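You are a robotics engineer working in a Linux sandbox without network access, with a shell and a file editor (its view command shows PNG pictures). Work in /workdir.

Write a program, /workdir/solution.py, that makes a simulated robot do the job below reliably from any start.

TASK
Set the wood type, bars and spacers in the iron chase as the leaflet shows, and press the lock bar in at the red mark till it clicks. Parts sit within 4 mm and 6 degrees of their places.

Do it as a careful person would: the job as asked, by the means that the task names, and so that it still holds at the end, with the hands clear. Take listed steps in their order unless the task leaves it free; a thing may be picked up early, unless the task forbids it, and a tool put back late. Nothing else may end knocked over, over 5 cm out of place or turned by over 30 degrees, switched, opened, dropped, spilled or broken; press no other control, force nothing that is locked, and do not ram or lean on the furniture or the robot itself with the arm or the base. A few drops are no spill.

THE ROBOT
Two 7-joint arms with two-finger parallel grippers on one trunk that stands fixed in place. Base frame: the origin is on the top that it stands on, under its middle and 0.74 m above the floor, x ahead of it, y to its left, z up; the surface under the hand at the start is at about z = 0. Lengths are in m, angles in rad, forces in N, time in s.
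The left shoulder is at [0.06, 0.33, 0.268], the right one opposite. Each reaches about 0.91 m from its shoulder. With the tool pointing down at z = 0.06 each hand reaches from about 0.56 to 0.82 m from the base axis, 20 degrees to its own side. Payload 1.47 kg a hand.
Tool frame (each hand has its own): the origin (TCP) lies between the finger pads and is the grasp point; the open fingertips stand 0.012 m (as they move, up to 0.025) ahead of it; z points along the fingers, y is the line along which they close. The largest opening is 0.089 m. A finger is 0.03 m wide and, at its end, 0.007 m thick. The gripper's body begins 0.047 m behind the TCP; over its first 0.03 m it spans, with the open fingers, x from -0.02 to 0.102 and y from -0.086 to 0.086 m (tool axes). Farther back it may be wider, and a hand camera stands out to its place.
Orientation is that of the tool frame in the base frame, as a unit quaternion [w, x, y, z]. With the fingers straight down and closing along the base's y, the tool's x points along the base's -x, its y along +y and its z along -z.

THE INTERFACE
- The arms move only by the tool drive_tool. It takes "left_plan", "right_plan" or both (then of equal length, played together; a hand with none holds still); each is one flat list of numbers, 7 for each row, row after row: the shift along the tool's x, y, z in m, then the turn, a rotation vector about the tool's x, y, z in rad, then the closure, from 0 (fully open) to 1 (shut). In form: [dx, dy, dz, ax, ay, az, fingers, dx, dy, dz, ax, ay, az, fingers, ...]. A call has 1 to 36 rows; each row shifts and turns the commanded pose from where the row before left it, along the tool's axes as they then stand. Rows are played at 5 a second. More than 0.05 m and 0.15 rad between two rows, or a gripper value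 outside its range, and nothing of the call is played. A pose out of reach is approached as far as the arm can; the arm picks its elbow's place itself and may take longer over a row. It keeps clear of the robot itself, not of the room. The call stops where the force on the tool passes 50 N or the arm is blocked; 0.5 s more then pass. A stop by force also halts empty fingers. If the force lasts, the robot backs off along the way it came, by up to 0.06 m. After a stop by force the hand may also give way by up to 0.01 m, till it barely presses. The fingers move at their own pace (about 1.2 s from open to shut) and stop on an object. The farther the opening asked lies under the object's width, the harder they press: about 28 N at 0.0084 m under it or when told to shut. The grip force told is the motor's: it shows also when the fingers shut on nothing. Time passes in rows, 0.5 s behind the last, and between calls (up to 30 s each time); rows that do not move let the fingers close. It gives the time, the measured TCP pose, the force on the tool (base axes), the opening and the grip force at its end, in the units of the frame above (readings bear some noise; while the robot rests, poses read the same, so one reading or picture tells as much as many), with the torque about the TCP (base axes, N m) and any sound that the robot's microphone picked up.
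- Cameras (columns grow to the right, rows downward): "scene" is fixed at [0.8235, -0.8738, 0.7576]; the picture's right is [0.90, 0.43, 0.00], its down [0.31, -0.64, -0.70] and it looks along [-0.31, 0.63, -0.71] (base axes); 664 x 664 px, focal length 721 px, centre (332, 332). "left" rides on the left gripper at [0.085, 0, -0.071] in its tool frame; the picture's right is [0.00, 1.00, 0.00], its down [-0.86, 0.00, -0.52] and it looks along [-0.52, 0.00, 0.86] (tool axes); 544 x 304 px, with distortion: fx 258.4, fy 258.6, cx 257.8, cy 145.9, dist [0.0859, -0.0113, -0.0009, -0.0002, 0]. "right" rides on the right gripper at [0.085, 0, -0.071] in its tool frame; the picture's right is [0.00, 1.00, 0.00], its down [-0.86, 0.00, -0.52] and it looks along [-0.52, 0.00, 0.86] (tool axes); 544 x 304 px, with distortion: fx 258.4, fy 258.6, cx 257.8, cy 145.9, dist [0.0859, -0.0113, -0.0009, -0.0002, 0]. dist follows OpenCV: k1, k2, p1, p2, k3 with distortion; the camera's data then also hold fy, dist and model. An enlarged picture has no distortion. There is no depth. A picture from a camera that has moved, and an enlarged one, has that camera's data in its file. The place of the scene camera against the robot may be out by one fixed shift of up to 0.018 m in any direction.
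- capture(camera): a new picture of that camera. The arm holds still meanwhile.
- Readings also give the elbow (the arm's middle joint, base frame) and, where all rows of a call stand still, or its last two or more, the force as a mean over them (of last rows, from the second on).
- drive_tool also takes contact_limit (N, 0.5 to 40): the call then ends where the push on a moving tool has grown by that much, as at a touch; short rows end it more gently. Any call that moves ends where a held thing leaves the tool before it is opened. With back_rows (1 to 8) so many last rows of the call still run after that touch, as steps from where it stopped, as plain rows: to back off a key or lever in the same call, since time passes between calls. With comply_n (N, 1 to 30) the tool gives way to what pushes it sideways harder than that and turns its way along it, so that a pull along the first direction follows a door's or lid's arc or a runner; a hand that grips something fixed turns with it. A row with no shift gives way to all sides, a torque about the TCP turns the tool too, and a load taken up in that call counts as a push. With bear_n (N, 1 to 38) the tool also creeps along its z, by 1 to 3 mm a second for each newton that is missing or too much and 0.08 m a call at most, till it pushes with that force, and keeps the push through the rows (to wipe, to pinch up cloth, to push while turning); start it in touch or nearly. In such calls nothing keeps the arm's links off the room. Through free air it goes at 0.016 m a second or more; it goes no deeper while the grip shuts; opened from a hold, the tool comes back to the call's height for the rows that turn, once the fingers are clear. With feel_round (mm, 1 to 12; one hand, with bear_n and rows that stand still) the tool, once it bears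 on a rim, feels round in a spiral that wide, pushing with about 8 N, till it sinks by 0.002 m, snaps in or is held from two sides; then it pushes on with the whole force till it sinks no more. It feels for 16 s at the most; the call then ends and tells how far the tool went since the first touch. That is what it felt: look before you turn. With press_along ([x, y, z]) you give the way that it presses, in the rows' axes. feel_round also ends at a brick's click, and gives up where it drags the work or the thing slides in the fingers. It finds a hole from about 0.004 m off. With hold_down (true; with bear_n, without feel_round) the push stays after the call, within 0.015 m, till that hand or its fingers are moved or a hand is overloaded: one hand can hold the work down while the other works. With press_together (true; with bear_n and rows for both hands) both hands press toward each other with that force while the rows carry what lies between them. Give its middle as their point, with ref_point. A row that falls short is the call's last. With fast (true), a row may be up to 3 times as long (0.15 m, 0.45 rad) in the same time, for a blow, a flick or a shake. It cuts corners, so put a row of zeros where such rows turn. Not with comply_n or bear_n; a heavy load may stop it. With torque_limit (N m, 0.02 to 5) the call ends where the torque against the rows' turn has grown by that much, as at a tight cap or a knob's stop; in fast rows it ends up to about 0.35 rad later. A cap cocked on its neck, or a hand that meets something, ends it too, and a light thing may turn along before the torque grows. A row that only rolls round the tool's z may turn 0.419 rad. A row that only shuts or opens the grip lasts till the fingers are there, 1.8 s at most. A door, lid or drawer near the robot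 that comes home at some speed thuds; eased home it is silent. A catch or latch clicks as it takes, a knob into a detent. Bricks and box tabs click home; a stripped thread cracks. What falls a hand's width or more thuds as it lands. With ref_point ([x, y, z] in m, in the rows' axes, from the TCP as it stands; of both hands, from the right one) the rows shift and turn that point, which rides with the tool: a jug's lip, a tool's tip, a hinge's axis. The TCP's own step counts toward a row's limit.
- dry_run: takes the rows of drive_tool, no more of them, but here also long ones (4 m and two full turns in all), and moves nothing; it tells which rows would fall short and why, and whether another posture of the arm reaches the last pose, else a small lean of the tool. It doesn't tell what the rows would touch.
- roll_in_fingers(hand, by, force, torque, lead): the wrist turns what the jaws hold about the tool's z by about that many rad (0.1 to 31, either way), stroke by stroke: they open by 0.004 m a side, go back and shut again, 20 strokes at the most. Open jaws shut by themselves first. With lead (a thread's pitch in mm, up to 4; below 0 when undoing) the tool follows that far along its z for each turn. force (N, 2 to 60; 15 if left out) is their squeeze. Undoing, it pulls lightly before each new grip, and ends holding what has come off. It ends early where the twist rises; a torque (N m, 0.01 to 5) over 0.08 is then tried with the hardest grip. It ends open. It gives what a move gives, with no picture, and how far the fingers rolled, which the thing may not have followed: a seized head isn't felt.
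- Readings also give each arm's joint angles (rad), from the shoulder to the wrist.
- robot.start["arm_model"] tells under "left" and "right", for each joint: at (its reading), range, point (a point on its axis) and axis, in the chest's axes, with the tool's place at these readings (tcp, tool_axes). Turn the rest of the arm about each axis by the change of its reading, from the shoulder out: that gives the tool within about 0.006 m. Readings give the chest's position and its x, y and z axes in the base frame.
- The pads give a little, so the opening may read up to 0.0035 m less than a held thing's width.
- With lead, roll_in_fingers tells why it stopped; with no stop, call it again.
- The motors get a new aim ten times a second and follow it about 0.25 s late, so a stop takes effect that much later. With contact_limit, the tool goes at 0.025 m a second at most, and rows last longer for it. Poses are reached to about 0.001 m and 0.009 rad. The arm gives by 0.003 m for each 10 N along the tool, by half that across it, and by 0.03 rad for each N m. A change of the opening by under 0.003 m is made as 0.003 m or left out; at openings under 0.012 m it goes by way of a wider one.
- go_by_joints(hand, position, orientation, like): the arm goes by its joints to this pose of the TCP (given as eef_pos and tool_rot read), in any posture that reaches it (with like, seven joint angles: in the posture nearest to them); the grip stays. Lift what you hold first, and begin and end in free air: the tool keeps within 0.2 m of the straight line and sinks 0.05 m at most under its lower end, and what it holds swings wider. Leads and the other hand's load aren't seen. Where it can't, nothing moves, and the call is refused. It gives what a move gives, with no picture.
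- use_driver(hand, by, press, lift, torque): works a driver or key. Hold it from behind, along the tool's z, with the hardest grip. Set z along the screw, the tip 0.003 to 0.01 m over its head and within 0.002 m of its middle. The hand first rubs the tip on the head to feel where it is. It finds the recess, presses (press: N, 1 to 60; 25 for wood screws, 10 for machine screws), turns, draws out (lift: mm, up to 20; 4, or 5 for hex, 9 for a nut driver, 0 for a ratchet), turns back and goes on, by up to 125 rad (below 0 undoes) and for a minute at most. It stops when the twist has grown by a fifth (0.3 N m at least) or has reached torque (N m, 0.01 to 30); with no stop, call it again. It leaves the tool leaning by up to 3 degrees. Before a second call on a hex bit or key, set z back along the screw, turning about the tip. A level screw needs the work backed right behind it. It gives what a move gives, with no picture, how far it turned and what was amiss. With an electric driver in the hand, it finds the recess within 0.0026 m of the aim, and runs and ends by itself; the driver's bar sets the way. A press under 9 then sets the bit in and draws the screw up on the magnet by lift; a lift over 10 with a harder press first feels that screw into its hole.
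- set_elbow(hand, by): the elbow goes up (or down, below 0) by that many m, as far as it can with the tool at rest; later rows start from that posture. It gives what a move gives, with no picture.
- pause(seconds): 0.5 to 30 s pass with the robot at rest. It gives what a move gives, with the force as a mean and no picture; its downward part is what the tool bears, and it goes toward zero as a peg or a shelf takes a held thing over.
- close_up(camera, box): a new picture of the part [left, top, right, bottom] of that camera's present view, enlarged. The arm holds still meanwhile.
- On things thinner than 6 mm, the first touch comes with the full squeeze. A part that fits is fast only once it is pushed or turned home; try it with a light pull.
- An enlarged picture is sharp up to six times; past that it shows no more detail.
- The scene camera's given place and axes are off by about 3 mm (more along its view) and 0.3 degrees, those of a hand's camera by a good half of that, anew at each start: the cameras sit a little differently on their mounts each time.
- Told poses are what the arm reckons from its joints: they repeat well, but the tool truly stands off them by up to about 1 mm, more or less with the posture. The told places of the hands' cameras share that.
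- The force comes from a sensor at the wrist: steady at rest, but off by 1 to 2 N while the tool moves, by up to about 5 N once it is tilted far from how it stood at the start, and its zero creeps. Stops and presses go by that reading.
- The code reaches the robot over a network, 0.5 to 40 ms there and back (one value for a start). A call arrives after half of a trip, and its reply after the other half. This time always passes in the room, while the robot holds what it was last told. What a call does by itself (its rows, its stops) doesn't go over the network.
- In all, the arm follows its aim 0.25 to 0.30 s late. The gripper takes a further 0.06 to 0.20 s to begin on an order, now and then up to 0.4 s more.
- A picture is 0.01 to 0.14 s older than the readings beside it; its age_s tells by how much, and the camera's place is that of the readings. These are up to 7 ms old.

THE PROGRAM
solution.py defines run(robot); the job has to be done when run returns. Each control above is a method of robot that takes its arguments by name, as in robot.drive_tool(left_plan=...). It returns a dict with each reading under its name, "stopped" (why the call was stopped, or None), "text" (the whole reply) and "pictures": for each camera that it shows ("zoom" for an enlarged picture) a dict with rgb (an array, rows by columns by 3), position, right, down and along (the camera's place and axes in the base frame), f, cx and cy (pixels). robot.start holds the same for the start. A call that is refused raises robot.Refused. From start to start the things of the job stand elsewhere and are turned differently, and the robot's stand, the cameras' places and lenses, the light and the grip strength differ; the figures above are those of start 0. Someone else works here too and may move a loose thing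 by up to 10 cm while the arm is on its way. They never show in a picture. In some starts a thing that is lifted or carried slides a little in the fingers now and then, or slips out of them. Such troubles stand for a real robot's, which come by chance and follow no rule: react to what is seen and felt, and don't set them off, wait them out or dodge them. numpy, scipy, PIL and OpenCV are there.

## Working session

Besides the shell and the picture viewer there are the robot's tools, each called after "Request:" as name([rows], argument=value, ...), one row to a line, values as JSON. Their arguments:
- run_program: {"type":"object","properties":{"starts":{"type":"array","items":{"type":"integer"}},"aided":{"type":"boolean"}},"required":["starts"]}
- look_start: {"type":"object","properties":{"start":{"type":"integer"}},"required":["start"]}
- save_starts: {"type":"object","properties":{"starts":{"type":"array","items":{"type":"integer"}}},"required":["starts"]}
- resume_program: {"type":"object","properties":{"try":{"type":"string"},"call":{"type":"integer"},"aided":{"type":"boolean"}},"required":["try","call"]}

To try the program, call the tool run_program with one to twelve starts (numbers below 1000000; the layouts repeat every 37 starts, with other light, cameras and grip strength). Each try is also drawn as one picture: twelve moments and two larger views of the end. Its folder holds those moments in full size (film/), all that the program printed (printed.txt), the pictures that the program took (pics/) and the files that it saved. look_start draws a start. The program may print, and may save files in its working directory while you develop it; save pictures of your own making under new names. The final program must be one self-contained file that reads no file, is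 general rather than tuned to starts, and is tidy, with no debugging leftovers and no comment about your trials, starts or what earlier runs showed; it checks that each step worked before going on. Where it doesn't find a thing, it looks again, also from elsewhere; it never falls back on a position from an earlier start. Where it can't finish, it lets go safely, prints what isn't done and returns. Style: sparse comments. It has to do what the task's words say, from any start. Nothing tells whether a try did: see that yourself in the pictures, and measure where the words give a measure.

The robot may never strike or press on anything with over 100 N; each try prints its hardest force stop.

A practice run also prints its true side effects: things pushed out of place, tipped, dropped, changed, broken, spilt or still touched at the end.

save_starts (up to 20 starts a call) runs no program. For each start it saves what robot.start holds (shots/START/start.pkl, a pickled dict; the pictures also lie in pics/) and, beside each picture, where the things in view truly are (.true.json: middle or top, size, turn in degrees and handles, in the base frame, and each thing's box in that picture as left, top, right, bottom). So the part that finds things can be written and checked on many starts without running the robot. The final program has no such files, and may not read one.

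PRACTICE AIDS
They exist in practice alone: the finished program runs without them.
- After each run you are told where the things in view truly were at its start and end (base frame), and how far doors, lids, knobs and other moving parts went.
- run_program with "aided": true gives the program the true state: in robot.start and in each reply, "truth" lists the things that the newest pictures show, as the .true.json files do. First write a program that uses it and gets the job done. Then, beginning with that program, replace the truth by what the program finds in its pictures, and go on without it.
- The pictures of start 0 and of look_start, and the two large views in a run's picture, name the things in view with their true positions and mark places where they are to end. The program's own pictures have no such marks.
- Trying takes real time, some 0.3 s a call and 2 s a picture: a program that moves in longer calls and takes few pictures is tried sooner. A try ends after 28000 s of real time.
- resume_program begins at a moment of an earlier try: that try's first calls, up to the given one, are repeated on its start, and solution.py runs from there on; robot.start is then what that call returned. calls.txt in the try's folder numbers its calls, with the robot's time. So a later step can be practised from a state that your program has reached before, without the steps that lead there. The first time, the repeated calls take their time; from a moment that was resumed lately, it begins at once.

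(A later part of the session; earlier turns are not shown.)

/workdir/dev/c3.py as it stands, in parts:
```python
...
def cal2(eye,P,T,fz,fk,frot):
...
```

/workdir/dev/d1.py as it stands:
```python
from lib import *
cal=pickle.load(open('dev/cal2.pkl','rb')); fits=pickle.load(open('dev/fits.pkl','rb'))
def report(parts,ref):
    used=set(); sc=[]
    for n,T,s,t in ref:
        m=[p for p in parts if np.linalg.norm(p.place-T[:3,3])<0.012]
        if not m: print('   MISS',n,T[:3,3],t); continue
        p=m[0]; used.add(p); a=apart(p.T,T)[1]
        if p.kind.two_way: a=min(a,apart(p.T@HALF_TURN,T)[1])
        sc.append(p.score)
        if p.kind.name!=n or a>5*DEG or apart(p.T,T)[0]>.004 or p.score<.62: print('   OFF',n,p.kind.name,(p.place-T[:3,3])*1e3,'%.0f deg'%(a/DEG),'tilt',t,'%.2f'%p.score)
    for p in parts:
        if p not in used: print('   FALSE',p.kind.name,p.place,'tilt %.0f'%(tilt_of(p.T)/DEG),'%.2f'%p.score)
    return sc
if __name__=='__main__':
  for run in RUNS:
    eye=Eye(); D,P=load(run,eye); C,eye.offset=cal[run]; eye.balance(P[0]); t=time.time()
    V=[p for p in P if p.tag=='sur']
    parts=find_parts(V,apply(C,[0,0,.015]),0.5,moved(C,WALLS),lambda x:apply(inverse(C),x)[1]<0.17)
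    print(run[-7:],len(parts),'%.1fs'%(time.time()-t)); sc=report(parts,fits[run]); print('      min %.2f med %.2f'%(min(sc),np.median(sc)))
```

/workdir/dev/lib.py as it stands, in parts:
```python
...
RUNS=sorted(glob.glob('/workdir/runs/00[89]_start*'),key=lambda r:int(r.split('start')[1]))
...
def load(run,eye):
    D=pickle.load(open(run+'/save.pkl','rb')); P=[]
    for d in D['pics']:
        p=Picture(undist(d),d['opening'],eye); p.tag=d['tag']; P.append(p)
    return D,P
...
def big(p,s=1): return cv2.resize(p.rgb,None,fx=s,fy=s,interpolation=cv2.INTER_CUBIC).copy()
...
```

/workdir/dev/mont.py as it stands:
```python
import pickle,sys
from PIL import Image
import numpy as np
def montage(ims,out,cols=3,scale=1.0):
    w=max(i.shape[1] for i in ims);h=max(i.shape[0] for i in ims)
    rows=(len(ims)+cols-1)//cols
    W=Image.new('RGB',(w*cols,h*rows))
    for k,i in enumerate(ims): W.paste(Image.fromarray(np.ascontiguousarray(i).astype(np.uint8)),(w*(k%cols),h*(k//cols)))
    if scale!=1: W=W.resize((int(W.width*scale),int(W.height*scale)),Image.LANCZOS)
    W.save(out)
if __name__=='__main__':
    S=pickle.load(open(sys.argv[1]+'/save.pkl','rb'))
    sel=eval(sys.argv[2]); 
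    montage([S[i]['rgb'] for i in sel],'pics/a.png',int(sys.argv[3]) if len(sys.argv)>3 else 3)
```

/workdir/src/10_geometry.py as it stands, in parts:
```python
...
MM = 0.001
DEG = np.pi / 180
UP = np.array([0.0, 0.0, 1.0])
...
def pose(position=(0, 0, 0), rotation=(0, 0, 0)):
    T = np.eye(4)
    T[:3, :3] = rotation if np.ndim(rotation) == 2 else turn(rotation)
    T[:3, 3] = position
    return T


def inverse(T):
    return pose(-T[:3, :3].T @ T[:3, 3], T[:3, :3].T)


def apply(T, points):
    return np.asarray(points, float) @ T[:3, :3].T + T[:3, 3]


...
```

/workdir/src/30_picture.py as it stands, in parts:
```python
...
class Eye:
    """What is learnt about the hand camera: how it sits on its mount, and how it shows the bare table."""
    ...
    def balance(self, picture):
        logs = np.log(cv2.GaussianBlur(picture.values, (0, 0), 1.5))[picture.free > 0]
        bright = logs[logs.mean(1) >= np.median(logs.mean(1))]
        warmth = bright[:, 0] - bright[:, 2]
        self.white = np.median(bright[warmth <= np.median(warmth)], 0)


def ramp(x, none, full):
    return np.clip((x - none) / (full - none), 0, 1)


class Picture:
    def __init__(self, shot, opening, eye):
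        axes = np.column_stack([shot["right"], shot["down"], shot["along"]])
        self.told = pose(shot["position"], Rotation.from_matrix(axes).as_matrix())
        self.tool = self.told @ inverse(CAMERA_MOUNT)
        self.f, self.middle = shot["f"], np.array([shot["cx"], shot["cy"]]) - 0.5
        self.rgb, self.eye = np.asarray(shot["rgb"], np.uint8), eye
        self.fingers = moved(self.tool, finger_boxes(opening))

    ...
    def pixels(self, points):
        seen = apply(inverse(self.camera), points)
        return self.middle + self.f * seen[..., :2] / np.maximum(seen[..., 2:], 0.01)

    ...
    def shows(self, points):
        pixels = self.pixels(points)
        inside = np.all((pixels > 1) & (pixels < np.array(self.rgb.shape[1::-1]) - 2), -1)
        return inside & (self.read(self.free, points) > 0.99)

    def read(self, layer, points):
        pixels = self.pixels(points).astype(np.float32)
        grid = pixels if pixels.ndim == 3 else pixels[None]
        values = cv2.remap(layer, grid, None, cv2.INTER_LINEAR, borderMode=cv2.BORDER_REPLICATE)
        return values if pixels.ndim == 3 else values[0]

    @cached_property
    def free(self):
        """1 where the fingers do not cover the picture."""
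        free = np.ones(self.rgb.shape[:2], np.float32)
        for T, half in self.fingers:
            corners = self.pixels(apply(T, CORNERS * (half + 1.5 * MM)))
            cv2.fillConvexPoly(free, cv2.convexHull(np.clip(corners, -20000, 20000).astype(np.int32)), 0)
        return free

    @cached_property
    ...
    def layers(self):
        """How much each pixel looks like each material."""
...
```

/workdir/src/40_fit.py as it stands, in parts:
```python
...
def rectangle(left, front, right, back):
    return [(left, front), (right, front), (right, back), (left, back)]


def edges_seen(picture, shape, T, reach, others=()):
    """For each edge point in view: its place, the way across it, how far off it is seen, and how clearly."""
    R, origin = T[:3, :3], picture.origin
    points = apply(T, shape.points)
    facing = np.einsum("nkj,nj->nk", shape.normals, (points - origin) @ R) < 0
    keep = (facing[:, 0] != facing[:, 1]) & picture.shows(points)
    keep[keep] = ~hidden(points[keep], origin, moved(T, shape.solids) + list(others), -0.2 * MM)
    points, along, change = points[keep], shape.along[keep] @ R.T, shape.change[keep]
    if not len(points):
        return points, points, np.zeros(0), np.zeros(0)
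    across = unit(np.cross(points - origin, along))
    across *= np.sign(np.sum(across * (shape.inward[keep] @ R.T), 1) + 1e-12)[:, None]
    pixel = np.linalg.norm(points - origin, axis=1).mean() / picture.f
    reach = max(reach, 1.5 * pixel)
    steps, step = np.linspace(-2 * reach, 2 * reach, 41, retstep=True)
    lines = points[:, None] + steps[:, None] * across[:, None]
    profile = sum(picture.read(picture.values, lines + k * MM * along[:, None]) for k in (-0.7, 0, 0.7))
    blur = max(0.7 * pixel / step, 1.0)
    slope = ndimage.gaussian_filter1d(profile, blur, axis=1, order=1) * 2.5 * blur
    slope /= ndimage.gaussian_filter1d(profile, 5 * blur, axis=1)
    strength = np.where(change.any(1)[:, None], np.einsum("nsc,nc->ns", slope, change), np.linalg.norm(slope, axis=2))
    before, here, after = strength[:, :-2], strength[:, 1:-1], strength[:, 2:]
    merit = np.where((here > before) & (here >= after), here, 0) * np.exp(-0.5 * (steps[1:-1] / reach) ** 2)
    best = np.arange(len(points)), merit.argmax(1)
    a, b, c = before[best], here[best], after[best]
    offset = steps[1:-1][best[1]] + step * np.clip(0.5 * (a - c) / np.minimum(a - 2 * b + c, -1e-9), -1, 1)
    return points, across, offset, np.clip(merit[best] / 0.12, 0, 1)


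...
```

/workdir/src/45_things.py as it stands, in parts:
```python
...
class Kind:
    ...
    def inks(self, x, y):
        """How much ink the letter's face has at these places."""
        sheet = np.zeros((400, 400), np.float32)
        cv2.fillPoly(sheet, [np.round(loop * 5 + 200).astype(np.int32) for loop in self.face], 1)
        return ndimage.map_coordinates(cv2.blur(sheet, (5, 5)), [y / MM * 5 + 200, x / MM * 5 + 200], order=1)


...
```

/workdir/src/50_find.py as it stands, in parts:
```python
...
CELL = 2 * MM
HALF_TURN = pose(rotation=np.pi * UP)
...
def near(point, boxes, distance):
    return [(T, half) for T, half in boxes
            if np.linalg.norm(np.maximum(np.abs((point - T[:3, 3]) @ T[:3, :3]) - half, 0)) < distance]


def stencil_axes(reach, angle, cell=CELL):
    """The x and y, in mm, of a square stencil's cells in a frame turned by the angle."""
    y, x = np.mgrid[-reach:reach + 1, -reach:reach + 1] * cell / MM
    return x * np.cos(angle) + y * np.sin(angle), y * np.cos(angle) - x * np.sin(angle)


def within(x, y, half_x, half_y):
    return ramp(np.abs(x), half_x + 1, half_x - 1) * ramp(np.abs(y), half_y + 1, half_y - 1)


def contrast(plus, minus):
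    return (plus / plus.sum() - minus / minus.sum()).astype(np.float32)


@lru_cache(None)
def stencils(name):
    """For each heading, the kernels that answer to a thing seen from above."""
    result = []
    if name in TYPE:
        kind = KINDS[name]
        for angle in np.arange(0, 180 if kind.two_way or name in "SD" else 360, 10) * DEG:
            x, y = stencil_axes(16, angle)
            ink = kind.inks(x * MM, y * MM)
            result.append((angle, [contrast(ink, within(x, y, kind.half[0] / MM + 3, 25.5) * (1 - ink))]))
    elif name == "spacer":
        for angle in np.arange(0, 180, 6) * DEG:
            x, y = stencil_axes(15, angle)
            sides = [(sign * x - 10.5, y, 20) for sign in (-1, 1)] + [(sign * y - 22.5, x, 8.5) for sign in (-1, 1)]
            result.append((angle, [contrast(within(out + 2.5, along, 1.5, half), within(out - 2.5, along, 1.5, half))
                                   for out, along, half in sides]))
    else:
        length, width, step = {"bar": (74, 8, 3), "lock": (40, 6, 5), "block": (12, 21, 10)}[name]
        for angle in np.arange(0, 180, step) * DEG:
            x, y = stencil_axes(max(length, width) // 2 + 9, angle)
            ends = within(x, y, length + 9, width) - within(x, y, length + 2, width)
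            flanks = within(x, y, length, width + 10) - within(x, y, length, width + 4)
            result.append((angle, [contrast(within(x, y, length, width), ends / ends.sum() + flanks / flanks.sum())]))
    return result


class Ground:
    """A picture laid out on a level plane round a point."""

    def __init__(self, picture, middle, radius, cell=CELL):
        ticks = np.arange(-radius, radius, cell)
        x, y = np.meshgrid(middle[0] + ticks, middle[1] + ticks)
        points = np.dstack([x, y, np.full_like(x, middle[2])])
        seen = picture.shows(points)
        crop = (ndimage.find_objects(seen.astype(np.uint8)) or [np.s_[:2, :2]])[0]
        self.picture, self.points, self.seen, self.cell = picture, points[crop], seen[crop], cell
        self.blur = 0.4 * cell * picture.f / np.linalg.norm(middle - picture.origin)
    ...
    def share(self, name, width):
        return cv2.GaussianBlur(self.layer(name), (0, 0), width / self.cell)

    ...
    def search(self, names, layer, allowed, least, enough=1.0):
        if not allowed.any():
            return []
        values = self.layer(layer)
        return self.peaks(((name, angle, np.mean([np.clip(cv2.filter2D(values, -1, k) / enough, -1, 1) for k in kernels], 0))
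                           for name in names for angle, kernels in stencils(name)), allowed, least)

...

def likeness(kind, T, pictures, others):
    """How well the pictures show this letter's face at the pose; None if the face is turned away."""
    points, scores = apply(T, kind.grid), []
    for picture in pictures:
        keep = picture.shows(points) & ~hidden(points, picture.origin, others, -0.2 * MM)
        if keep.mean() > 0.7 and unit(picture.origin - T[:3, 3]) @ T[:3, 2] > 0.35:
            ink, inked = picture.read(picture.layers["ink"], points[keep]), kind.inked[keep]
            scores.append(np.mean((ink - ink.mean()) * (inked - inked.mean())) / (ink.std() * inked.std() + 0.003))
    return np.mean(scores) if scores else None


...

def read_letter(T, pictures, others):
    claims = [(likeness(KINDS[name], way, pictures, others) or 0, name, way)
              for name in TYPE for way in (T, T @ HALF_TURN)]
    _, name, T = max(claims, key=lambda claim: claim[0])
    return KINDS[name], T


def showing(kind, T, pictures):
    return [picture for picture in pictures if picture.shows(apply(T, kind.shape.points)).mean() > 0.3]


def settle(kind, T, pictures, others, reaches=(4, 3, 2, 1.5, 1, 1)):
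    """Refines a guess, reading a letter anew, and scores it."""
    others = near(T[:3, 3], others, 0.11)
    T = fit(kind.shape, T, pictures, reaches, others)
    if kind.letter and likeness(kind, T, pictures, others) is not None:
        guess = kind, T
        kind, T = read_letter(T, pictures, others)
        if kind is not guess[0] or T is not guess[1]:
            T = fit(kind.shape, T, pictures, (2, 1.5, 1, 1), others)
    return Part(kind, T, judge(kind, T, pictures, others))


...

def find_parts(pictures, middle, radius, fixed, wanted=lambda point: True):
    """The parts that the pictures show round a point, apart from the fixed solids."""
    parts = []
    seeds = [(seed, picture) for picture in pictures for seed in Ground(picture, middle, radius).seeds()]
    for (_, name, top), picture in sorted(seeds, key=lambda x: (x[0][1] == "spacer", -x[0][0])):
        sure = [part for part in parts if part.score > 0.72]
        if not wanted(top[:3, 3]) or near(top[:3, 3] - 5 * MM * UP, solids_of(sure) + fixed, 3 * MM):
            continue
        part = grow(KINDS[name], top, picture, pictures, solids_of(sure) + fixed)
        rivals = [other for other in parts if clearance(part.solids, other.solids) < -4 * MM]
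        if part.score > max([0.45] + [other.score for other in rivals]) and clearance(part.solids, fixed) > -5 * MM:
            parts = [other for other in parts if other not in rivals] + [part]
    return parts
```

View /workdir/pics/a.png

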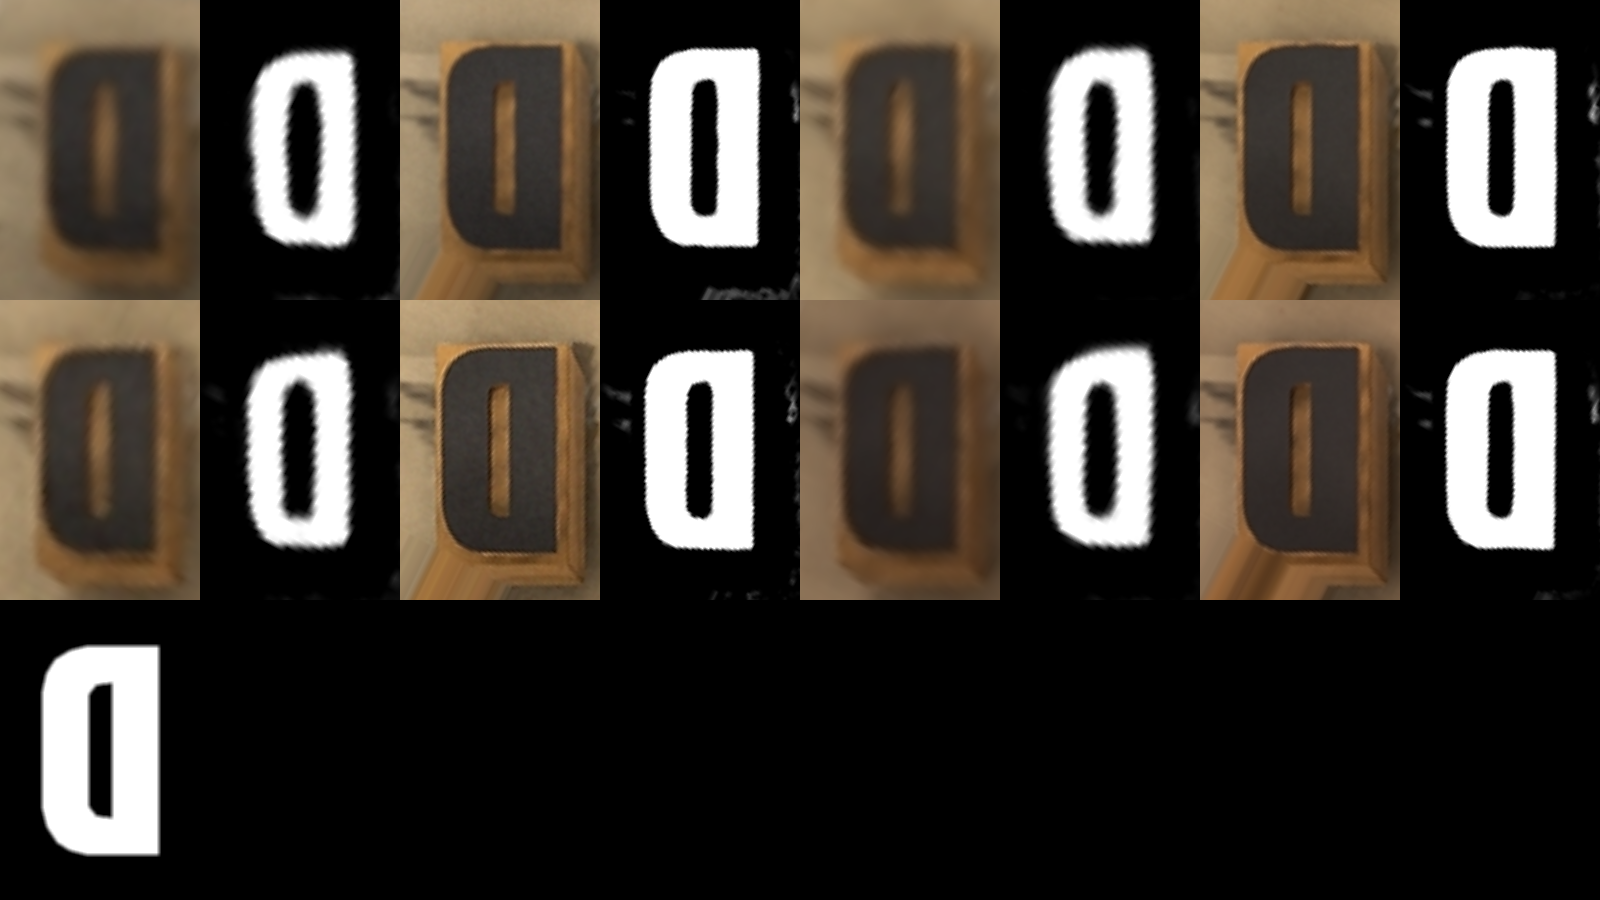

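```bash
cd /workdir; python - <<'E'
s=open('src/50_find.py').read()
s=s.replace('''            ink, inked = picture.read(picture.layers["ink"], points[keep]), kind.inked[keep]
''','''            red, inked = picture.read(picture.values, points[keep])[:, 0], kind.inked[keep]
            ink = ramp(red / np.percentile(red, 25), 2.3, 1.1)
''')
a=s.index("def read_letter"); b=s.index("def showing")
s=s[:a]+'''def read_letter(kind, T, pictures, others):
    """Which letter the block at the pose is and which way round, judged in the picture that shows it best."""
    def sharpness(picture):
        ray = picture.origin - T[:3, 3]
        return picture.shows(apply(T, kind.grid)).mean() ** 4 * picture.f * (ray @ T[:3, 2]) / (ray @ ray)

    best = [max(pictures, key=sharpness)]
    seen = fit(kind.shape, T, best, (1.5, 1), others)
    claims = [(KINDS[name], flip) for name in TYPE for flip in (np.eye(4), HALF_TURN)[:1 if KINDS[name].two_way else 2]]
    claims.sort(key=lambda claim: -(likeness(claim[0], seen @ claim[1], best, others) or 0))
    scores = [likeness(kind, fit(kind.shape, seen @ flip, best, (1.5, 1), others), best, others) or 0
              for kind, flip in claims[:3]]
    kind, flip = claims[np.argmax(scores)]
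    return kind, T @ flip


'''+s[b:]
s=s.replace('''        guess = kind, T
        kind, T = read_letter(T, pictures, others)
        if kind is not guess[0] or T is not guess[1]:
            T = fit(kind.shape, T, pictures, (2, 1.5, 1, 1), others)
''','''        kind, T = read_letter(kind, T, pictures, others)
        T = fit(kind.shape, T, pictures, (1.5, 1, 1), others)
''').replace("reaches=(4, 3, 2, 1.5, 1, 1)):","reaches=(4, 3, 2, 1.5, 1)):")
open('src/50_find.py','w').write(s)
E
cat > dev/d3.py <<'E'
from lib import *
cal=pickle.load(open('dev/cal2.pkl','rb')); fits=pickle.load(open('dev/fits.pkl','rb'))
for run in RUNS:
    eye=Eye(); D,P=load(run,eye); C,eye.offset=cal[run]; eye.balance(P[0]); tr=[[],[]]; fa=[]
    sp=[T for n,T,s,t in fits[run] if n=='spacer']
    for p in P:
        if p.tag!='sur': continue
        g=Ground(p,apply(C,[0,0,.015]),0.5)
        for sc,_,T in g.search(["spacer"], "sheen", g.share("pale", 6 * MM) > 0.8, 0.4, enough=0.15):
            d=[np.linalg.norm((T-S)[:2,3]) for S in sp]
            if min(d)<.007: tr[np.argmin(d)].append(sc)
            elif apply(inverse(C),T[:3,3])[1]<.17 and min(d)>.02: fa.append(sc)
    print(run[-7:],np.array(tr[0]),np.array(tr[1]),np.sort(fa)[::-1][:8],len(fa))
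E
python dev/d3.py; python -m cProfile -s cumtime dev/d1.py > /tmp/prof.txt; grep -v "FALSE spacer" /tmp/prof.txt | head -75 | cut -c1-140
```

```text
_start0 [0.99 1.   0.93] [1.   0.98 1.  ] [1. 1. 1. 1. 1. 1. 1. 1.] 373
_start1 [1. 1. 1.] [1. 1. 1.] [1. 1. 1. 1. 1. 1. 1. 1.] 392
_start3 [0.96 1.   0.92] [1. 1. 1.] [1. 1. 1. 1. 1. 1. 1. 1.] 404
_start4 [1. 1. 1.] [1. 1. 1.] [1. 1. 1. 1. 1. 1. 1. 1.] 424
_start6 [1. 1. 1.] [1.   0.97 1.  ] [1. 1. 1. 1. 1. 1. 1. 1.] 401
_start7 [1. 1. 1.] [1.   1.   0.98] [1. 1. 1. 1. 1. 1. 1. 1.] 384
_start8 [1. 1. 1.] [1.   0.9  0.94] [1. 1. 1. 1. 1. 1. 1. 1.] 403
start10 [1. 1. 1.] [1.   0.98 0.98] [1. 1. 1. 1. 1. 1. 1. 1.] 391
start12 [1. 1. 1.] [1.   0.98 0.9 ] [1. 1. 1. 1. 1. 1. 1. 1.] 384
start16 [1. 1. 1.] [1.   1.   0.99] [1.   1.   1.   1.   1.   1.   0.99 0.98] 365
start17 [1. 1. 1.] [1.   0.96 0.92] [1. 1. 1. 1. 1. 1. 1. 1.] 404
_start0 17 19.5s
      min 0.66 med 0.77
_start1 20 17.5s
      min 0.70 med 0.79
_start3 18 17.7s
   OFF bar bar [ 1.19  0.7  -6.17] 7 deg tilt 0 0.74
      min 0.69 med 0.80
_start4 18 17.2s
      min 0.71 med 0.80
_start6 20 18.0s
      min 0.70 med 0.79
_start7 18 18.8s
      min 0.70 med 0.75
_start8 19 18.1s
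   OFF O O [-4.04 -1.81  9.95] 10 deg tilt 19 0.89
   OFF lock lock [-0.56  0.44  6.53] 1 deg tilt 16 0.76
      min 0.75 med 0.82
start10 19 19.9s
      min 0.71 med 0.77
start12 19 18.3s
      min 0.72 med 0.81
start16 17 20.0s
   MISS U [ 0.22 -0.02  0.01] 90
   OFF lock lock [-0.19 -0.8  -5.25] 10 deg tilt 0 0.69
      min 0.67 med 0.76
start17 19 19.6s
      min 0.74 med 0.81
         18041087 function calls (17993406 primitive calls) in 205.609 seconds

   Ordered by: cumulative time

   ncalls  tottime  percall  cumtime  percall filename:lineno(function)
    411/1    0.003    0.000  205.610  205.610 {built-in method builtins.exec}
        1    0.012    0.012  205.610  205.610 d1.py:1(<module>)
       11    0.039    0.004  204.578   18.598 50_find.py:190(find_parts)
       66    0.011    0.000  136.314    2.065 50_find.py:108(seeds)
      264    0.006    0.000  134.519    0.510 50_find.py:101(search)
      253    3.024    0.012  133.658    0.528 50_find.py:88(peaks)
    23617    1.051    0.000  129.908    0.006 50_find.py:105(<genexpr>)
    29304  124.402    0.004  124.402    0.004 {filter2D}
      663    0.034    0.000   65.330    0.099 50_find.py:179(grow)
    29175    5.834    0.000   56.910    0.002 40_fit.py:41(edges_seen)
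      663    0.010    0.000   35.443    0.053 50_find.py:169(settle)
     2166    0.358    0.000   30.870    0.014 40_fit.py:92(fit)
     5304    0.132    0.000   29.120    0.005 40_fit.py:107(support)
74058/43097    0.034    0.000   25.324    0.001 {built-in method builtins.max}
     4641    0.014    0.000   25.206    0.005 50_find.py:186(<lambda>)
    58336    0.151    0.000   22.870    0.000 _filters.py:687(gaussian_filter1d)
    58336    0.282    0.000   21.153    0.000 _filters.py:555(correlate1d)
    58336   20.043    0.000   20.043    0.000 {built-in method scipy.ndimage._nd_image.correlate1d}
   132478    0.242    0.000   17.164    0.000 30_picture.py:52(read)
    29168    0.267    0.000   15.507    0.001 {built-in method builtins.sum}
   172218    7.977    0.000   15.260    0.000 30_picture.py:38(pixels)
   116672    2.263    0.000   15.240    0.000 40_fit.py:57(<genexpr>)
      168    0.009    0.000    6.735    0.040 50_find.py:149(read_letter)
   640640    6.286    0.000    6.286    0.000 {method 'reduce' of 'numpy.ufunc' objects}
   211697    5.748    0.000    5.795    0.000 10_geometry.py:41(apply)
    34617    2.703    0.000    5.210    0.000 10_geometry.py:102(hidden)
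    39124    0.611    0.000    5.038    0.000 30_picture.py:47(shows)
      663    0.008    0.000    4.937    0.007 50_find.py:140(judge)
     3392    0.183    0.000    4.104    0.001 50_find.py:117(likeness)
    76523    1.946    0.000    4.014    0.000 _methods.py:117(_mean)
    30605    0.253    0.000    3.589    0.000 fromnumeric.py:3735(mean)
   132478    3.140    0.000    3.140    0.000 {remap}
   157402    0.746    0.000    2.868    0.000 _linalg.py:2623(norm)
    52923    0.861    0.000    2.672    0.000 numeric.py:1556(cross)
      176    0.002    0.000    2.517    0.014 {method 'sort' of 'list' objects}
     2520    0.009    0.000    2.515    0.001 50_find.py:158(<lambda>)
      583    0.049    0.000    2.499    0.004 50_find.py:82(layer)
      330    0.002    0.000    1.782    0.005 50_find.py:85(share)
   158769    0.458    0.000    1.616    0.000 numeric.py:1482(moveaxis)
       66    0.005    0.000    1.614    0.024 50_find.py:73(__init__)
   174474    0.674    0.000    1.566    0.000 10_geometry.py:37(inverse)
    58336    0.723    0.000    1.393    0.000 _filters.py:656(_gaussian_kernel1d)
   125890    0.066    0.000    1.284    0.000 {method 'max' of 'numpy.ndarray' objects}
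```

```bash
cd /workdir; cat > dev/d4.py <<'E'
from lib import *
cal=pickle.load(open('dev/cal2.pkl','rb')); ims=[]
run=RUNS[1]; eye=Eye(); D,P=load(run,eye); C,eye.offset=cal[run]; eye.balance(P[0])
for p in (P[12],P[17],P[27]):
    g=Ground(p,apply(C,[0,0,.015]),0.5); im=big(p)
    for sc,_,T in g.search(["spacer"], "sheen", g.share("pale", 6 * MM) > 0.8, 0.7, enough=0.15):
        cv2.polylines(im,[p.pixels(apply(T,np.c_[rectangle(-10,-22,10,22),np.zeros(4)]*MM)).astype(np.int32)],True,(255,0,0) if sc>.9 else (0,0,255))
    ims+=[im,np.dstack([np.clip((p.layers['sheen']+.6)*250,0,255)]*3),np.dstack([p.layers['amber'],p.layers['pale']*.7,p.layers['brown']])*255]
montage(ims,'pics/a.png',3)
E
python dev/d4.py
```

```text
(no output)
```

View /workdir/pics/a.png

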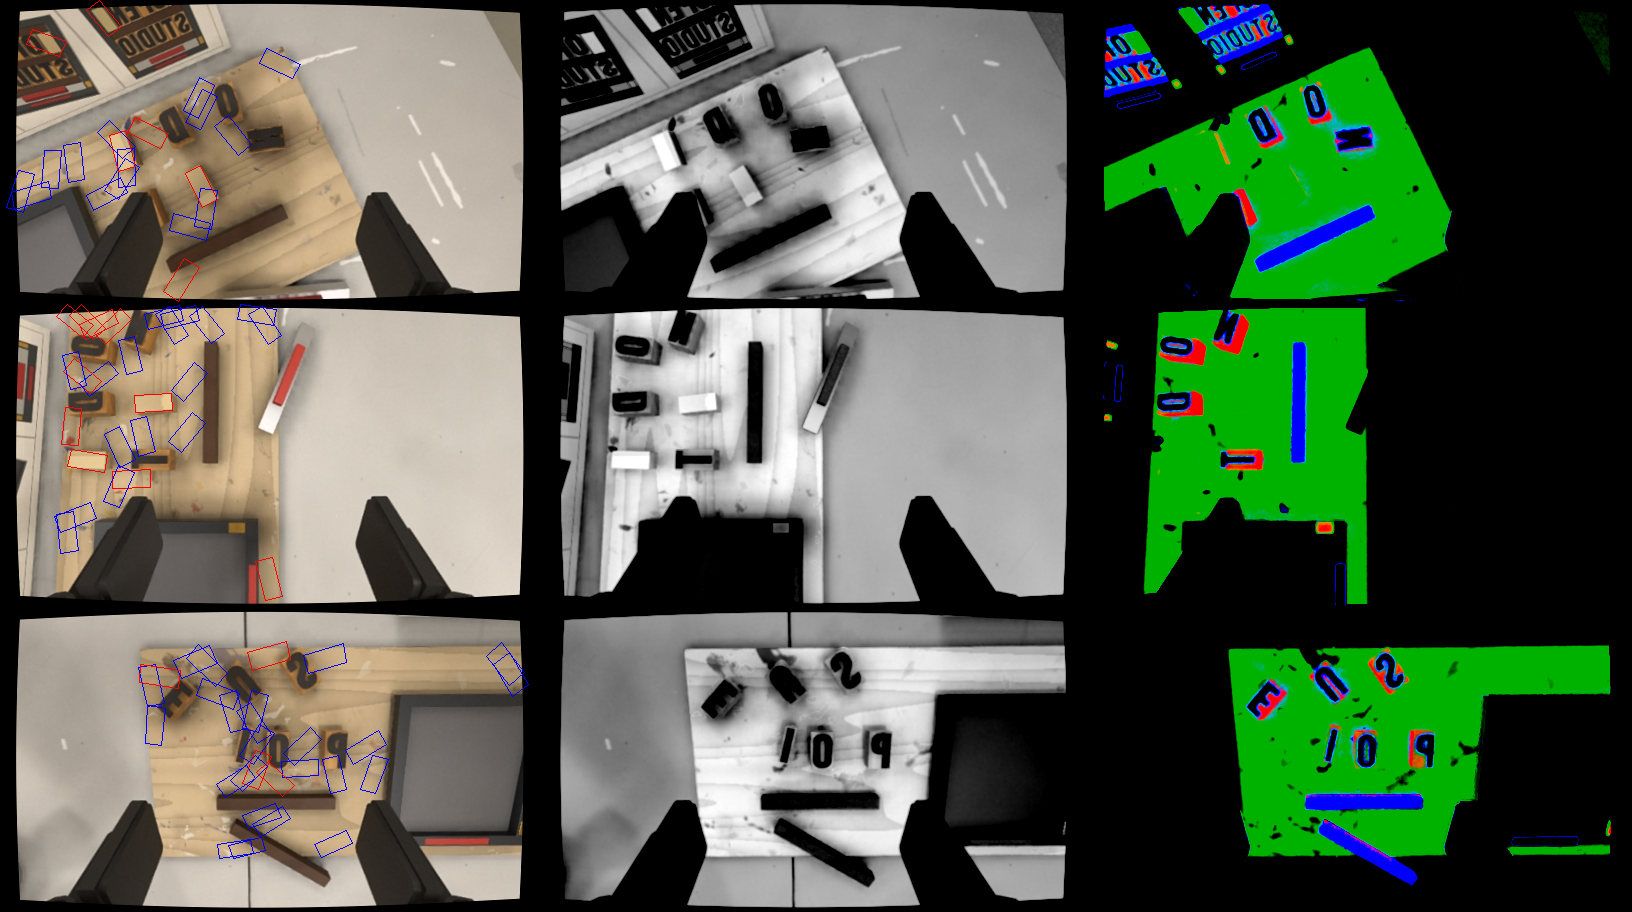

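```bash
cd /workdir; python - <<'E'
s=open('src/50_find.py').read()
a=s.index("def contrast("); b=s.index("def likeness(")
s=s[:a]+'''def contrast(plus, minus):
    return plus / plus.sum() - minus / minus.sum()


def stencil(name, angle):
    """The kernels, one a layer, that answer to a thing seen from above."""
    if name in TYPE:
        x, y = stencil_axes(16, angle)
        ink = KINDS[name].inks(x * MM, y * MM)
        return [contrast(ink, within(x, y, KINDS[name].half[0] / MM + 3, 25.5) * (1 - ink))]
    if name == "spacer":
        x, y = stencil_axes(14, angle)
        down, right = np.gradient(within(x, y, 10.5, 22.5))
        total, inside = np.hypot(down, right).sum(), within(x, y, 6, 18)
        return [down / total, right / total, -0.7 * inside / inside.sum()]
    if name == "chase":
        x, y = stencil_axes(32, angle, 2.5 * CELL)
        body, mark = within(x, y, 89, 95), within(x, y + 88, 40, 6)
        return [contrast(body - within(x, y, 75, 81), within(x, y, 105, 111) - within(x, y, 93, 99)), 0.5 * mark / mark.sum()]
    length, width = {"bar": (74, 8), "lock": (40, 6), "block": (12, 21)}[name]
    x, y = stencil_axes(max(length, width) // 2 + 8, angle)
    ends = within(x, y, length + 9, width) - within(x, y, length + 2, width)
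    flanks = within(x, y, length, width + 10) - within(x, y, length, width + 4)
    return [contrast(within(x, y, length, width), ends / ends.sum() + flanks / flanks.sum())]


@lru_cache(None)
def stencils(names, step):
    labels = [(name, angle * DEG) for name in names
              for angle in range(0, 360 if name in ("P", "E", "T", "U", "chase") else 180, step)]
    return labels, np.array([stencil(*label) for label in labels], np.float32)


class Ground:
    """A picture laid out on a level plane round a point."""

    def __init__(self, picture, middle, radius, wanted, cell=CELL):
        ticks = np.arange(-radius, radius, cell)
        x, y = np.meshgrid(middle[0] + ticks, middle[1] + ticks)
        points = np.dstack([x, y, np.full_like(x, middle[2])])
        seen = picture.shows(points)
        crop = (ndimage.find_objects(seen.astype(np.uint8)) or [np.s_[:2, :2]])[0]
        self.picture, self.points, self.seen, self.cell = picture, points[crop], seen[crop], cell
        self.wanted = self.seen & wanted(self.points)
        self.blur = 0.4 * cell * picture.f / np.linalg.norm(middle - picture.origin)

    def layer(self, name, width=0.0):
        values = self.picture.read(cv2.GaussianBlur(self.picture.layers[name], (0, 0), self.blur), self.points)
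        return ndimage.gaussian_filter(values * self.seen, width / self.cell)

    def search(self, names, step, layers, allowed, least):
        """The local best matches of the things' stencils as (score, name, pose), the best first."""
        labels, kernels = stencils(tuple(names), step)
        reach = kernels.shape[-1] // 2
        padded = np.pad(np.array(layers, np.float32), ((0, 0), (reach, reach), (reach, reach)))
        windows = np.lib.stride_tricks.sliding_window_view(padded, kernels.shape[1:])[0]
        best, which = np.zeros(self.seen.shape), np.zeros(self.seen.shape, int)
        cells = np.argwhere(allowed & self.wanted)
        for first in range(0, len(cells), 300):
            at = tuple(cells[first:first + 300].T)
            scores = windows[at].reshape(len(at[0]), -1) @ kernels.reshape(len(labels), -1).T
            best[at], which[at] = scores.max(1), scores.argmax(1)
        tops = zip(*np.nonzero((best > least) & (best == ndimage.maximum_filter(best, 9))))
        found = [(best[at], labels[which[at]][0], pose(self.points[at], labels[which[at]][1] * UP)) for at in tops]
        return sorted(found, key=lambda seed: -seed[0])

    def seeds(self):
        layer = self.layer
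        slope = np.array(np.gradient(layer("sheen"))) * ndimage.binary_erosion(self.seen)
        slope /= np.hypot(np.hypot(*slope), 0.05)
        return (self.search(TYPE, 10, [layer("ink")], (layer("amber", 12 * MM) > 0.02) & (layer("ink", 8 * MM) > 0.15), 0.4)
                + self.search(["bar"], 3, [layer("brown")], layer("brown", 3 * MM) > 0.6, 0.45)
                + self.search(["lock"], 5, [layer("red")], layer("red", 2 * MM) > 0.5, 0.45)
                + self.search(["spacer"], 6, [*slope, np.hypot(*slope)], layer("pale", 6 * MM) > 0.8, 0.3)[:5])


'''+s[b:]
s=s.replace("fixed, wanted=lambda point: True):","fixed, wanted):").replace("Ground(picture, middle, radius).seeds()","Ground(picture, middle, radius, wanted).seeds()").replace("if not wanted(top[:3, 3]) or near(","if near(")
open('src/50_find.py','w').write(s)
s=open('src/40_fit.py').read()
s=s.replace('''    lines = points[:, None] + steps[:, None] * across[:, None]
    profile = sum(picture.read(picture.values, lines + k * MM * along[:, None]) for k in (-0.7, 0, 0.7))
    blur = max(0.7 * pixel / step, 1.0)
    slope = ndimage.gaussian_filter1d(profile, blur, axis=1, order=1) * 2.5 * blur
    slope /= ndimage.gaussian_filter1d(profile, 5 * blur, axis=1)
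''','''    middle = picture.pixels(points)
    aside, ahead = (picture.pixels(points + MM * way) - middle for way in (across, along))
    lines = middle[:, None] + steps[:, None] / MM * aside[:, None]
    profile = sum(sample(picture.values, lines + k * ahead[:, None]) for k in (-0.7, 0, 0.7))
    blur = max(0.7 * pixel / step, 1.0)
    smooth, level = (cv2.GaussianBlur(profile, (0, 1), width, borderType=cv2.BORDER_REPLICATE) for width in (blur, 5 * blur))
    slope = np.gradient(smooth, axis=1) * 2.5 * blur / level
''')
open('src/40_fit.py','w').write(s)
s=open('src/30_picture.py').read()
a=s.index("    def read(self"); b=s.index("    @cached_property\n    def free")
s=s[:a]+'''    def read(self, layer, points):
        return sample(layer, self.pixels(points))

'''+s[b:]
s=s.replace("class Picture:",'''def sample(layer, pixels):
    if pixels.ndim == 2:
        return sample(layer, pixels[None])[0]
    return cv2.remap(layer, pixels.astype(np.float32), None, cv2.INTER_LINEAR, borderMode=cv2.BORDER_REPLICATE)


class Picture:''')
open('src/30_picture.py','w').write(s)
E
sed -i 's/lambda x:apply(inverse(C),x)\[1\]<0.17/lambda x:apply(inverse(C),x)[...,1]<0.17/' dev/d1.py
cat > dev/d3.py <<'E'
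from lib import *
cal=pickle.load(open('dev/cal2.pkl','rb')); fits=pickle.load(open('dev/fits.pkl','rb'))
for run in RUNS:
    eye=Eye(); D,P=load(run,eye); C,eye.offset=cal[run]; eye.balance(P[0]); tr=[[],[]]; fa=[]
    sp=[T for n,T,s,t in fits[run] if n=='spacer']
    for p in P:
        if p.tag!='sur': continue
        for sc,n,T in Ground(p,apply(C,[0,0,.015]),0.5,lambda x:apply(inverse(C),x)[...,1]<0.17).seeds():
            if n!='spacer': continue
            d=[np.linalg.norm((T-S)[:2,3]) for S in sp]
            if min(d)<.007: tr[np.argmin(d)].append(sc)
            elif min(d)>.02: fa.append(sc)
    print(run[-7:],np.array(tr[0]),np.array(tr[1]),np.sort(fa)[::-1][:8],len(fa))
E
python dev/d3.py; python dev/d1.py
```

```text
_start0 [0.54 0.65 0.58] [0.62 0.65 0.63] [0.54 0.51 0.49 0.46 0.45 0.42 0.42 0.4 ] 24
_start1 [0.66 0.7  0.73] [0.59 0.64 0.63] [0.52 0.52 0.51 0.51 0.5  0.49 0.48 0.47] 24
_start3 [0.56 0.55 0.57] [0.55 0.59 0.64] [0.54 0.49 0.48 0.48 0.48 0.48 0.47 0.47] 24
_start4 [0.68 0.71 0.73] [0.66 0.68 0.67] [0.48 0.47 0.45 0.45 0.45 0.45 0.44 0.44] 24
_start6 [0.67 0.72 0.73] [0.65 0.65 0.72] [0.46 0.45 0.45 0.45 0.42 0.41 0.4  0.4 ] 21
_start7 [0.63 0.61 0.63] [0.68 0.67 0.6 ] [0.53 0.51 0.5  0.49 0.48 0.48 0.48 0.48] 24
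_start8 [0.7  0.68 0.69] [0.7  0.61 0.6 ] [0.58 0.58 0.57 0.51 0.5  0.49 0.49 0.47] 24
start10 [0.65 0.68 0.72] [0.64 0.65 0.65] [0.57 0.56 0.54 0.54 0.52 0.48 0.43 0.42] 24
start12 [0.67 0.71 0.7 ] [0.66 0.64 0.59] [0.58 0.57 0.57 0.56 0.54 0.53 0.53 0.51] 24
start16 [0.66 0.65 0.64] [0.62 0.69 0.63] [0.52 0.51 0.5  0.47 0.46 0.46 0.46 0.45] 24
start17 [0.69 0.58 0.66] [0.66 0.62 0.66] [0.51 0.5  0.48 0.47 0.47 0.47 0.47 0.47] 24
_start0 27 4.6s
   FALSE spacer [ 0.46 -0.41  0.03] tilt 4 0.52
   FALSE spacer [ 0.55 -0.15 -0.  ] tilt 7 0.52
   FALSE spacer [ 0.28 -0.01  0.  ] tilt 4 0.53
   FALSE spacer [ 0.76 -0.58  0.03] tilt 5 0.57
   FALSE spacer [ 0.56 -0.47  0.03] tilt 3 0.53
   FALSE spacer [ 0.33 -0.2   0.02] tilt 14 0.45
   FALSE spacer [ 0.71 -0.64  0.03] tilt 5 0.56
   FALSE spacer [ 0.32 -0.13  0.01] tilt 9 0.46
   FALSE spacer [ 0.22 -0.17  0.01] tilt 16 0.46
   FALSE spacer [ 0.77 -0.59  0.  ] tilt 4 0.49
   FALSE spacer [ 0.66 -0.27  0.03] tilt 6 0.49
      min 0.66 med 0.76
_start1 23 4.1s
   FALSE spacer [ 0.49 -0.44  0.01] tilt 5 0.59
   FALSE spacer [ 0.55 -0.14  0.  ] tilt 15 0.45
   FALSE spacer [ 0.86 -0.5   0.03] tilt 2 0.50
   FALSE spacer [ 0.58 -0.18 -0.  ] tilt 11 0.54
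   FALSE spacer [ 0.25 -0.2   0.  ] tilt 18 0.58
   FALSE spacer [ 0.74 -0.67  0.05] tilt 7 0.60
   FALSE spacer [ 0.36 -0.17  0.01] tilt 6 0.48
      min 0.70 med 0.79
_start3 23 4.3s
   OFF bar bar [ 1.19  0.7  -6.16] 8 deg tilt 0 0.73
   FALSE spacer [ 0.46 -0.41  0.03] tilt 3 0.60
   FALSE spacer [ 0.32 -0.2   0.03] tilt 8 0.53
   FALSE spacer [ 0.54 -0.15  0.01] tilt 14 0.51
   FALSE spacer [ 0.46 -0.05  0.  ] tilt 15 0.58
   FALSE spacer [ 0.76 -0.58  0.03] tilt 3 0.47
   FALSE spacer [ 0.71 -0.64  0.04] tilt 9 0.66
   FALSE spacer [ 0.59 -0.48  0.02] tilt 8 0.48
      min 0.68 med 0.80
_start4 23 4.3s
   FALSE spacer [ 0.83 -0.47  0.02] tilt 4 0.51
   FALSE spacer [ 0.46 -0.4   0.01] tilt 8 0.58
   FALSE spacer [ 0.53 -0.13  0.01] tilt 12 0.48
   FALSE spacer [ 0.21 -0.16  0.01] tilt 13 0.50
   FALSE spacer [ 0.38 -0.32  0.02] tilt 2 0.46
   FALSE spacer [ 0.49 -0.18  0.  ] tilt 3 0.51
   FALSE spacer [ 0.28 -0.02  0.  ] tilt 11 0.48
      min 0.70 med 0.79
_start6 25 4.0s
   FALSE spacer [ 0.47 -0.41  0.03] tilt 6 0.54
   FALSE spacer [ 0.71 -0.58  0.02] tilt 9 0.51
   FALSE spacer [ 0.53 -0.13  0.  ] tilt 14 0.50
   FALSE spacer [ 0.38 -0.32  0.02] tilt 6 0.45
   FALSE spacer [ 0.48 -0.08  0.01] tilt 2 0.46
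   FALSE spacer [ 0.71 -0.64  0.04] tilt 5 0.65
   FALSE spacer [ 0.21 -0.13  0.03] tilt 8 0.45
   FALSE spacer [ 0.66 -0.27  0.03] tilt 0 0.48
   FALSE spacer [ 0.83 -0.47  0.01] tilt 12 0.47
      min 0.70 med 0.79
_start7 19 4.3s
   FALSE spacer [ 0.46 -0.41  0.03] tilt 6 0.57
   FALSE spacer [ 0.45 -0.05  0.  ] tilt 16 0.59
   FALSE spacer [ 0.54 -0.15  0.02] tilt 11 0.46
      min 0.70 med 0.75
_start8 24 3.9s
   OFF O O [-3.65 -1.67  8.99] 10 deg tilt 19 0.89
   OFF lock lock [-0.58  0.39  6.55] 0 deg tilt 16 0.75
   FALSE spacer [ 0.51 -0.11  0.  ] tilt 14 0.53
   FALSE spacer [ 0.46 -0.4   0.02] tilt 3 0.62
   FALSE spacer [ 0.45 -0.05  0.  ] tilt 16 0.58
   FALSE spacer [ 0.31 -0.19  0.02] tilt 16 0.51
   FALSE spacer [ 0.77 -0.58  0.03] tilt 9 0.46
   FALSE spacer [ 0.38 -0.32  0.02] tilt 4 0.45
   FALSE spacer [ 0.71 -0.64  0.04] tilt 7 0.67
   FALSE spacer [ 0.23 -0.17  0.02] tilt 7 0.45
      min 0.75 med 0.81
start10 23 4.6s
   FALSE spacer [ 0.43 -0.44  0.03] tilt 5 0.51
   FALSE spacer [ 0.73 -0.61  0.03] tilt 6 0.48
   FALSE spacer [ 0.64 -0.66  0.02] tilt 5 0.47
   FALSE spacer [ 0.18 -0.2   0.  ] tilt 20 0.46
   FALSE spacer [ 0.68 -0.68  0.04] tilt 3 0.65
   FALSE spacer [ 0.73 -0.62  0.01] tilt 7 0.46
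   FALSE spacer [ 0.59 -0.26  0.04] tilt 2 0.47
      min 0.69 med 0.75
start12 25 3.9s
   FALSE spacer [ 0.45 -0.05  0.  ] tilt 14 0.57
   FALSE spacer [ 0.54 -0.13  0.  ] tilt 13 0.46
   FALSE spacer [ 0.57 -0.47  0.04] tilt 1 0.66
   FALSE spacer [ 0.31 -0.18  0.03] tilt 9 0.49
   FALSE spacer [ 0.46 -0.41  0.03] tilt 4 0.53
   FALSE spacer [ 0.22 -0.17  0.02] tilt 7 0.50
   FALSE spacer [ 0.66 -0.27  0.03] tilt 15 0.49
   FALSE spacer [ 0.71 -0.64  0.04] tilt 5 0.68
   FALSE spacer [ 0.7  -0.65  0.02] tilt 9 0.49
      min 0.72 med 0.80
start16 24 5.0s
   MISS U [ 0.22 -0.02  0.01] 90
   OFF lock lock [-0.15 -0.8  -5.28] 10 deg tilt 0 0.69
   FALSE spacer [ 0.46 -0.13  0.  ] tilt 12 0.49
   FALSE spacer [ 0.42 -0.09  0.  ] tilt 14 0.61
   FALSE spacer [ 0.42 -0.44  0.02] tilt 2 0.50
   FALSE spacer [ 0.19 -0.21  0.  ] tilt 10 0.55
   FALSE spacer [ 0.67 -0.68  0.04] tilt 4 0.66
   FALSE spacer [ 0.69 -0.62  0.03] tilt 4 0.46
   FALSE spacer [ 0.62 -0.3   0.03] tilt 17 0.57
   FALSE spacer [ 0.73 -0.61  0.03] tilt 8 0.49
   FALSE spacer [ 0.67 -0.68  0.01] tilt 2 0.49
      min 0.66 med 0.75
start17 23 4.4s
   FALSE spacer [ 0.53 -0.47  0.01] tilt 13 0.52
   FALSE spacer [ 0.52 -0.12  0.  ] tilt 16 0.61
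   FALSE spacer [ 0.84 -0.65  0.03] tilt 7 0.56
   FALSE spacer [ 0.59 -0.19  0.01] tilt 10 0.46
   FALSE spacer [ 0.79 -0.65  0.03] tilt 8 0.47
   FALSE spacer [ 0.71 -0.35  0.03] tilt 4 0.48
   FALSE spacer [ 0.78 -0.71  0.06] tilt 4 0.67
      min 0.74 med 0.81
```

```bash
cd /workdir; cat > dev/b1.py <<'E'
from lib import *
cal=pickle.load(open('dev/cal2.pkl','rb')); ims=[]
for run in [RUNS[i] for i in (0,1,4,7,9,10)]:
    eye=Eye(); D,P=load(run,eye); C,eye.offset=cal[run]
    U,V=np.meshgrid(np.arange(-.55,.55,.0014),np.arange(.42,-.42,-.0014)); X=apply(C,np.dstack([U,V,0*U-.012])); im=np.zeros(U.shape+(3,),np.uint8)
    for p in [P[37],P[22],P[0],P[17],P[12]]:
        m=p.shows(X); px=p.pixels(X); m&=(px[...,0]>22)&(px[...,0]<520)&(px[...,1]>14)&(px[...,1]<292); im[m]=p.read(p.rgb,X)[m]
    for g in np.arange(-.5,.51,.1):
        im[:,int((g+.55)/.0014)]=(0,0,255) if abs(g)>.01 else (255,0,0)
        if abs(g)<.41: im[int((.42-g)/.0014)]=(0,0,255) if abs(g)>.01 else (255,0,0)
    ims.append(im[:520])
montage(ims,'pics/a.png',2)
E
python dev/b1.py
```

```text
(no output)
```

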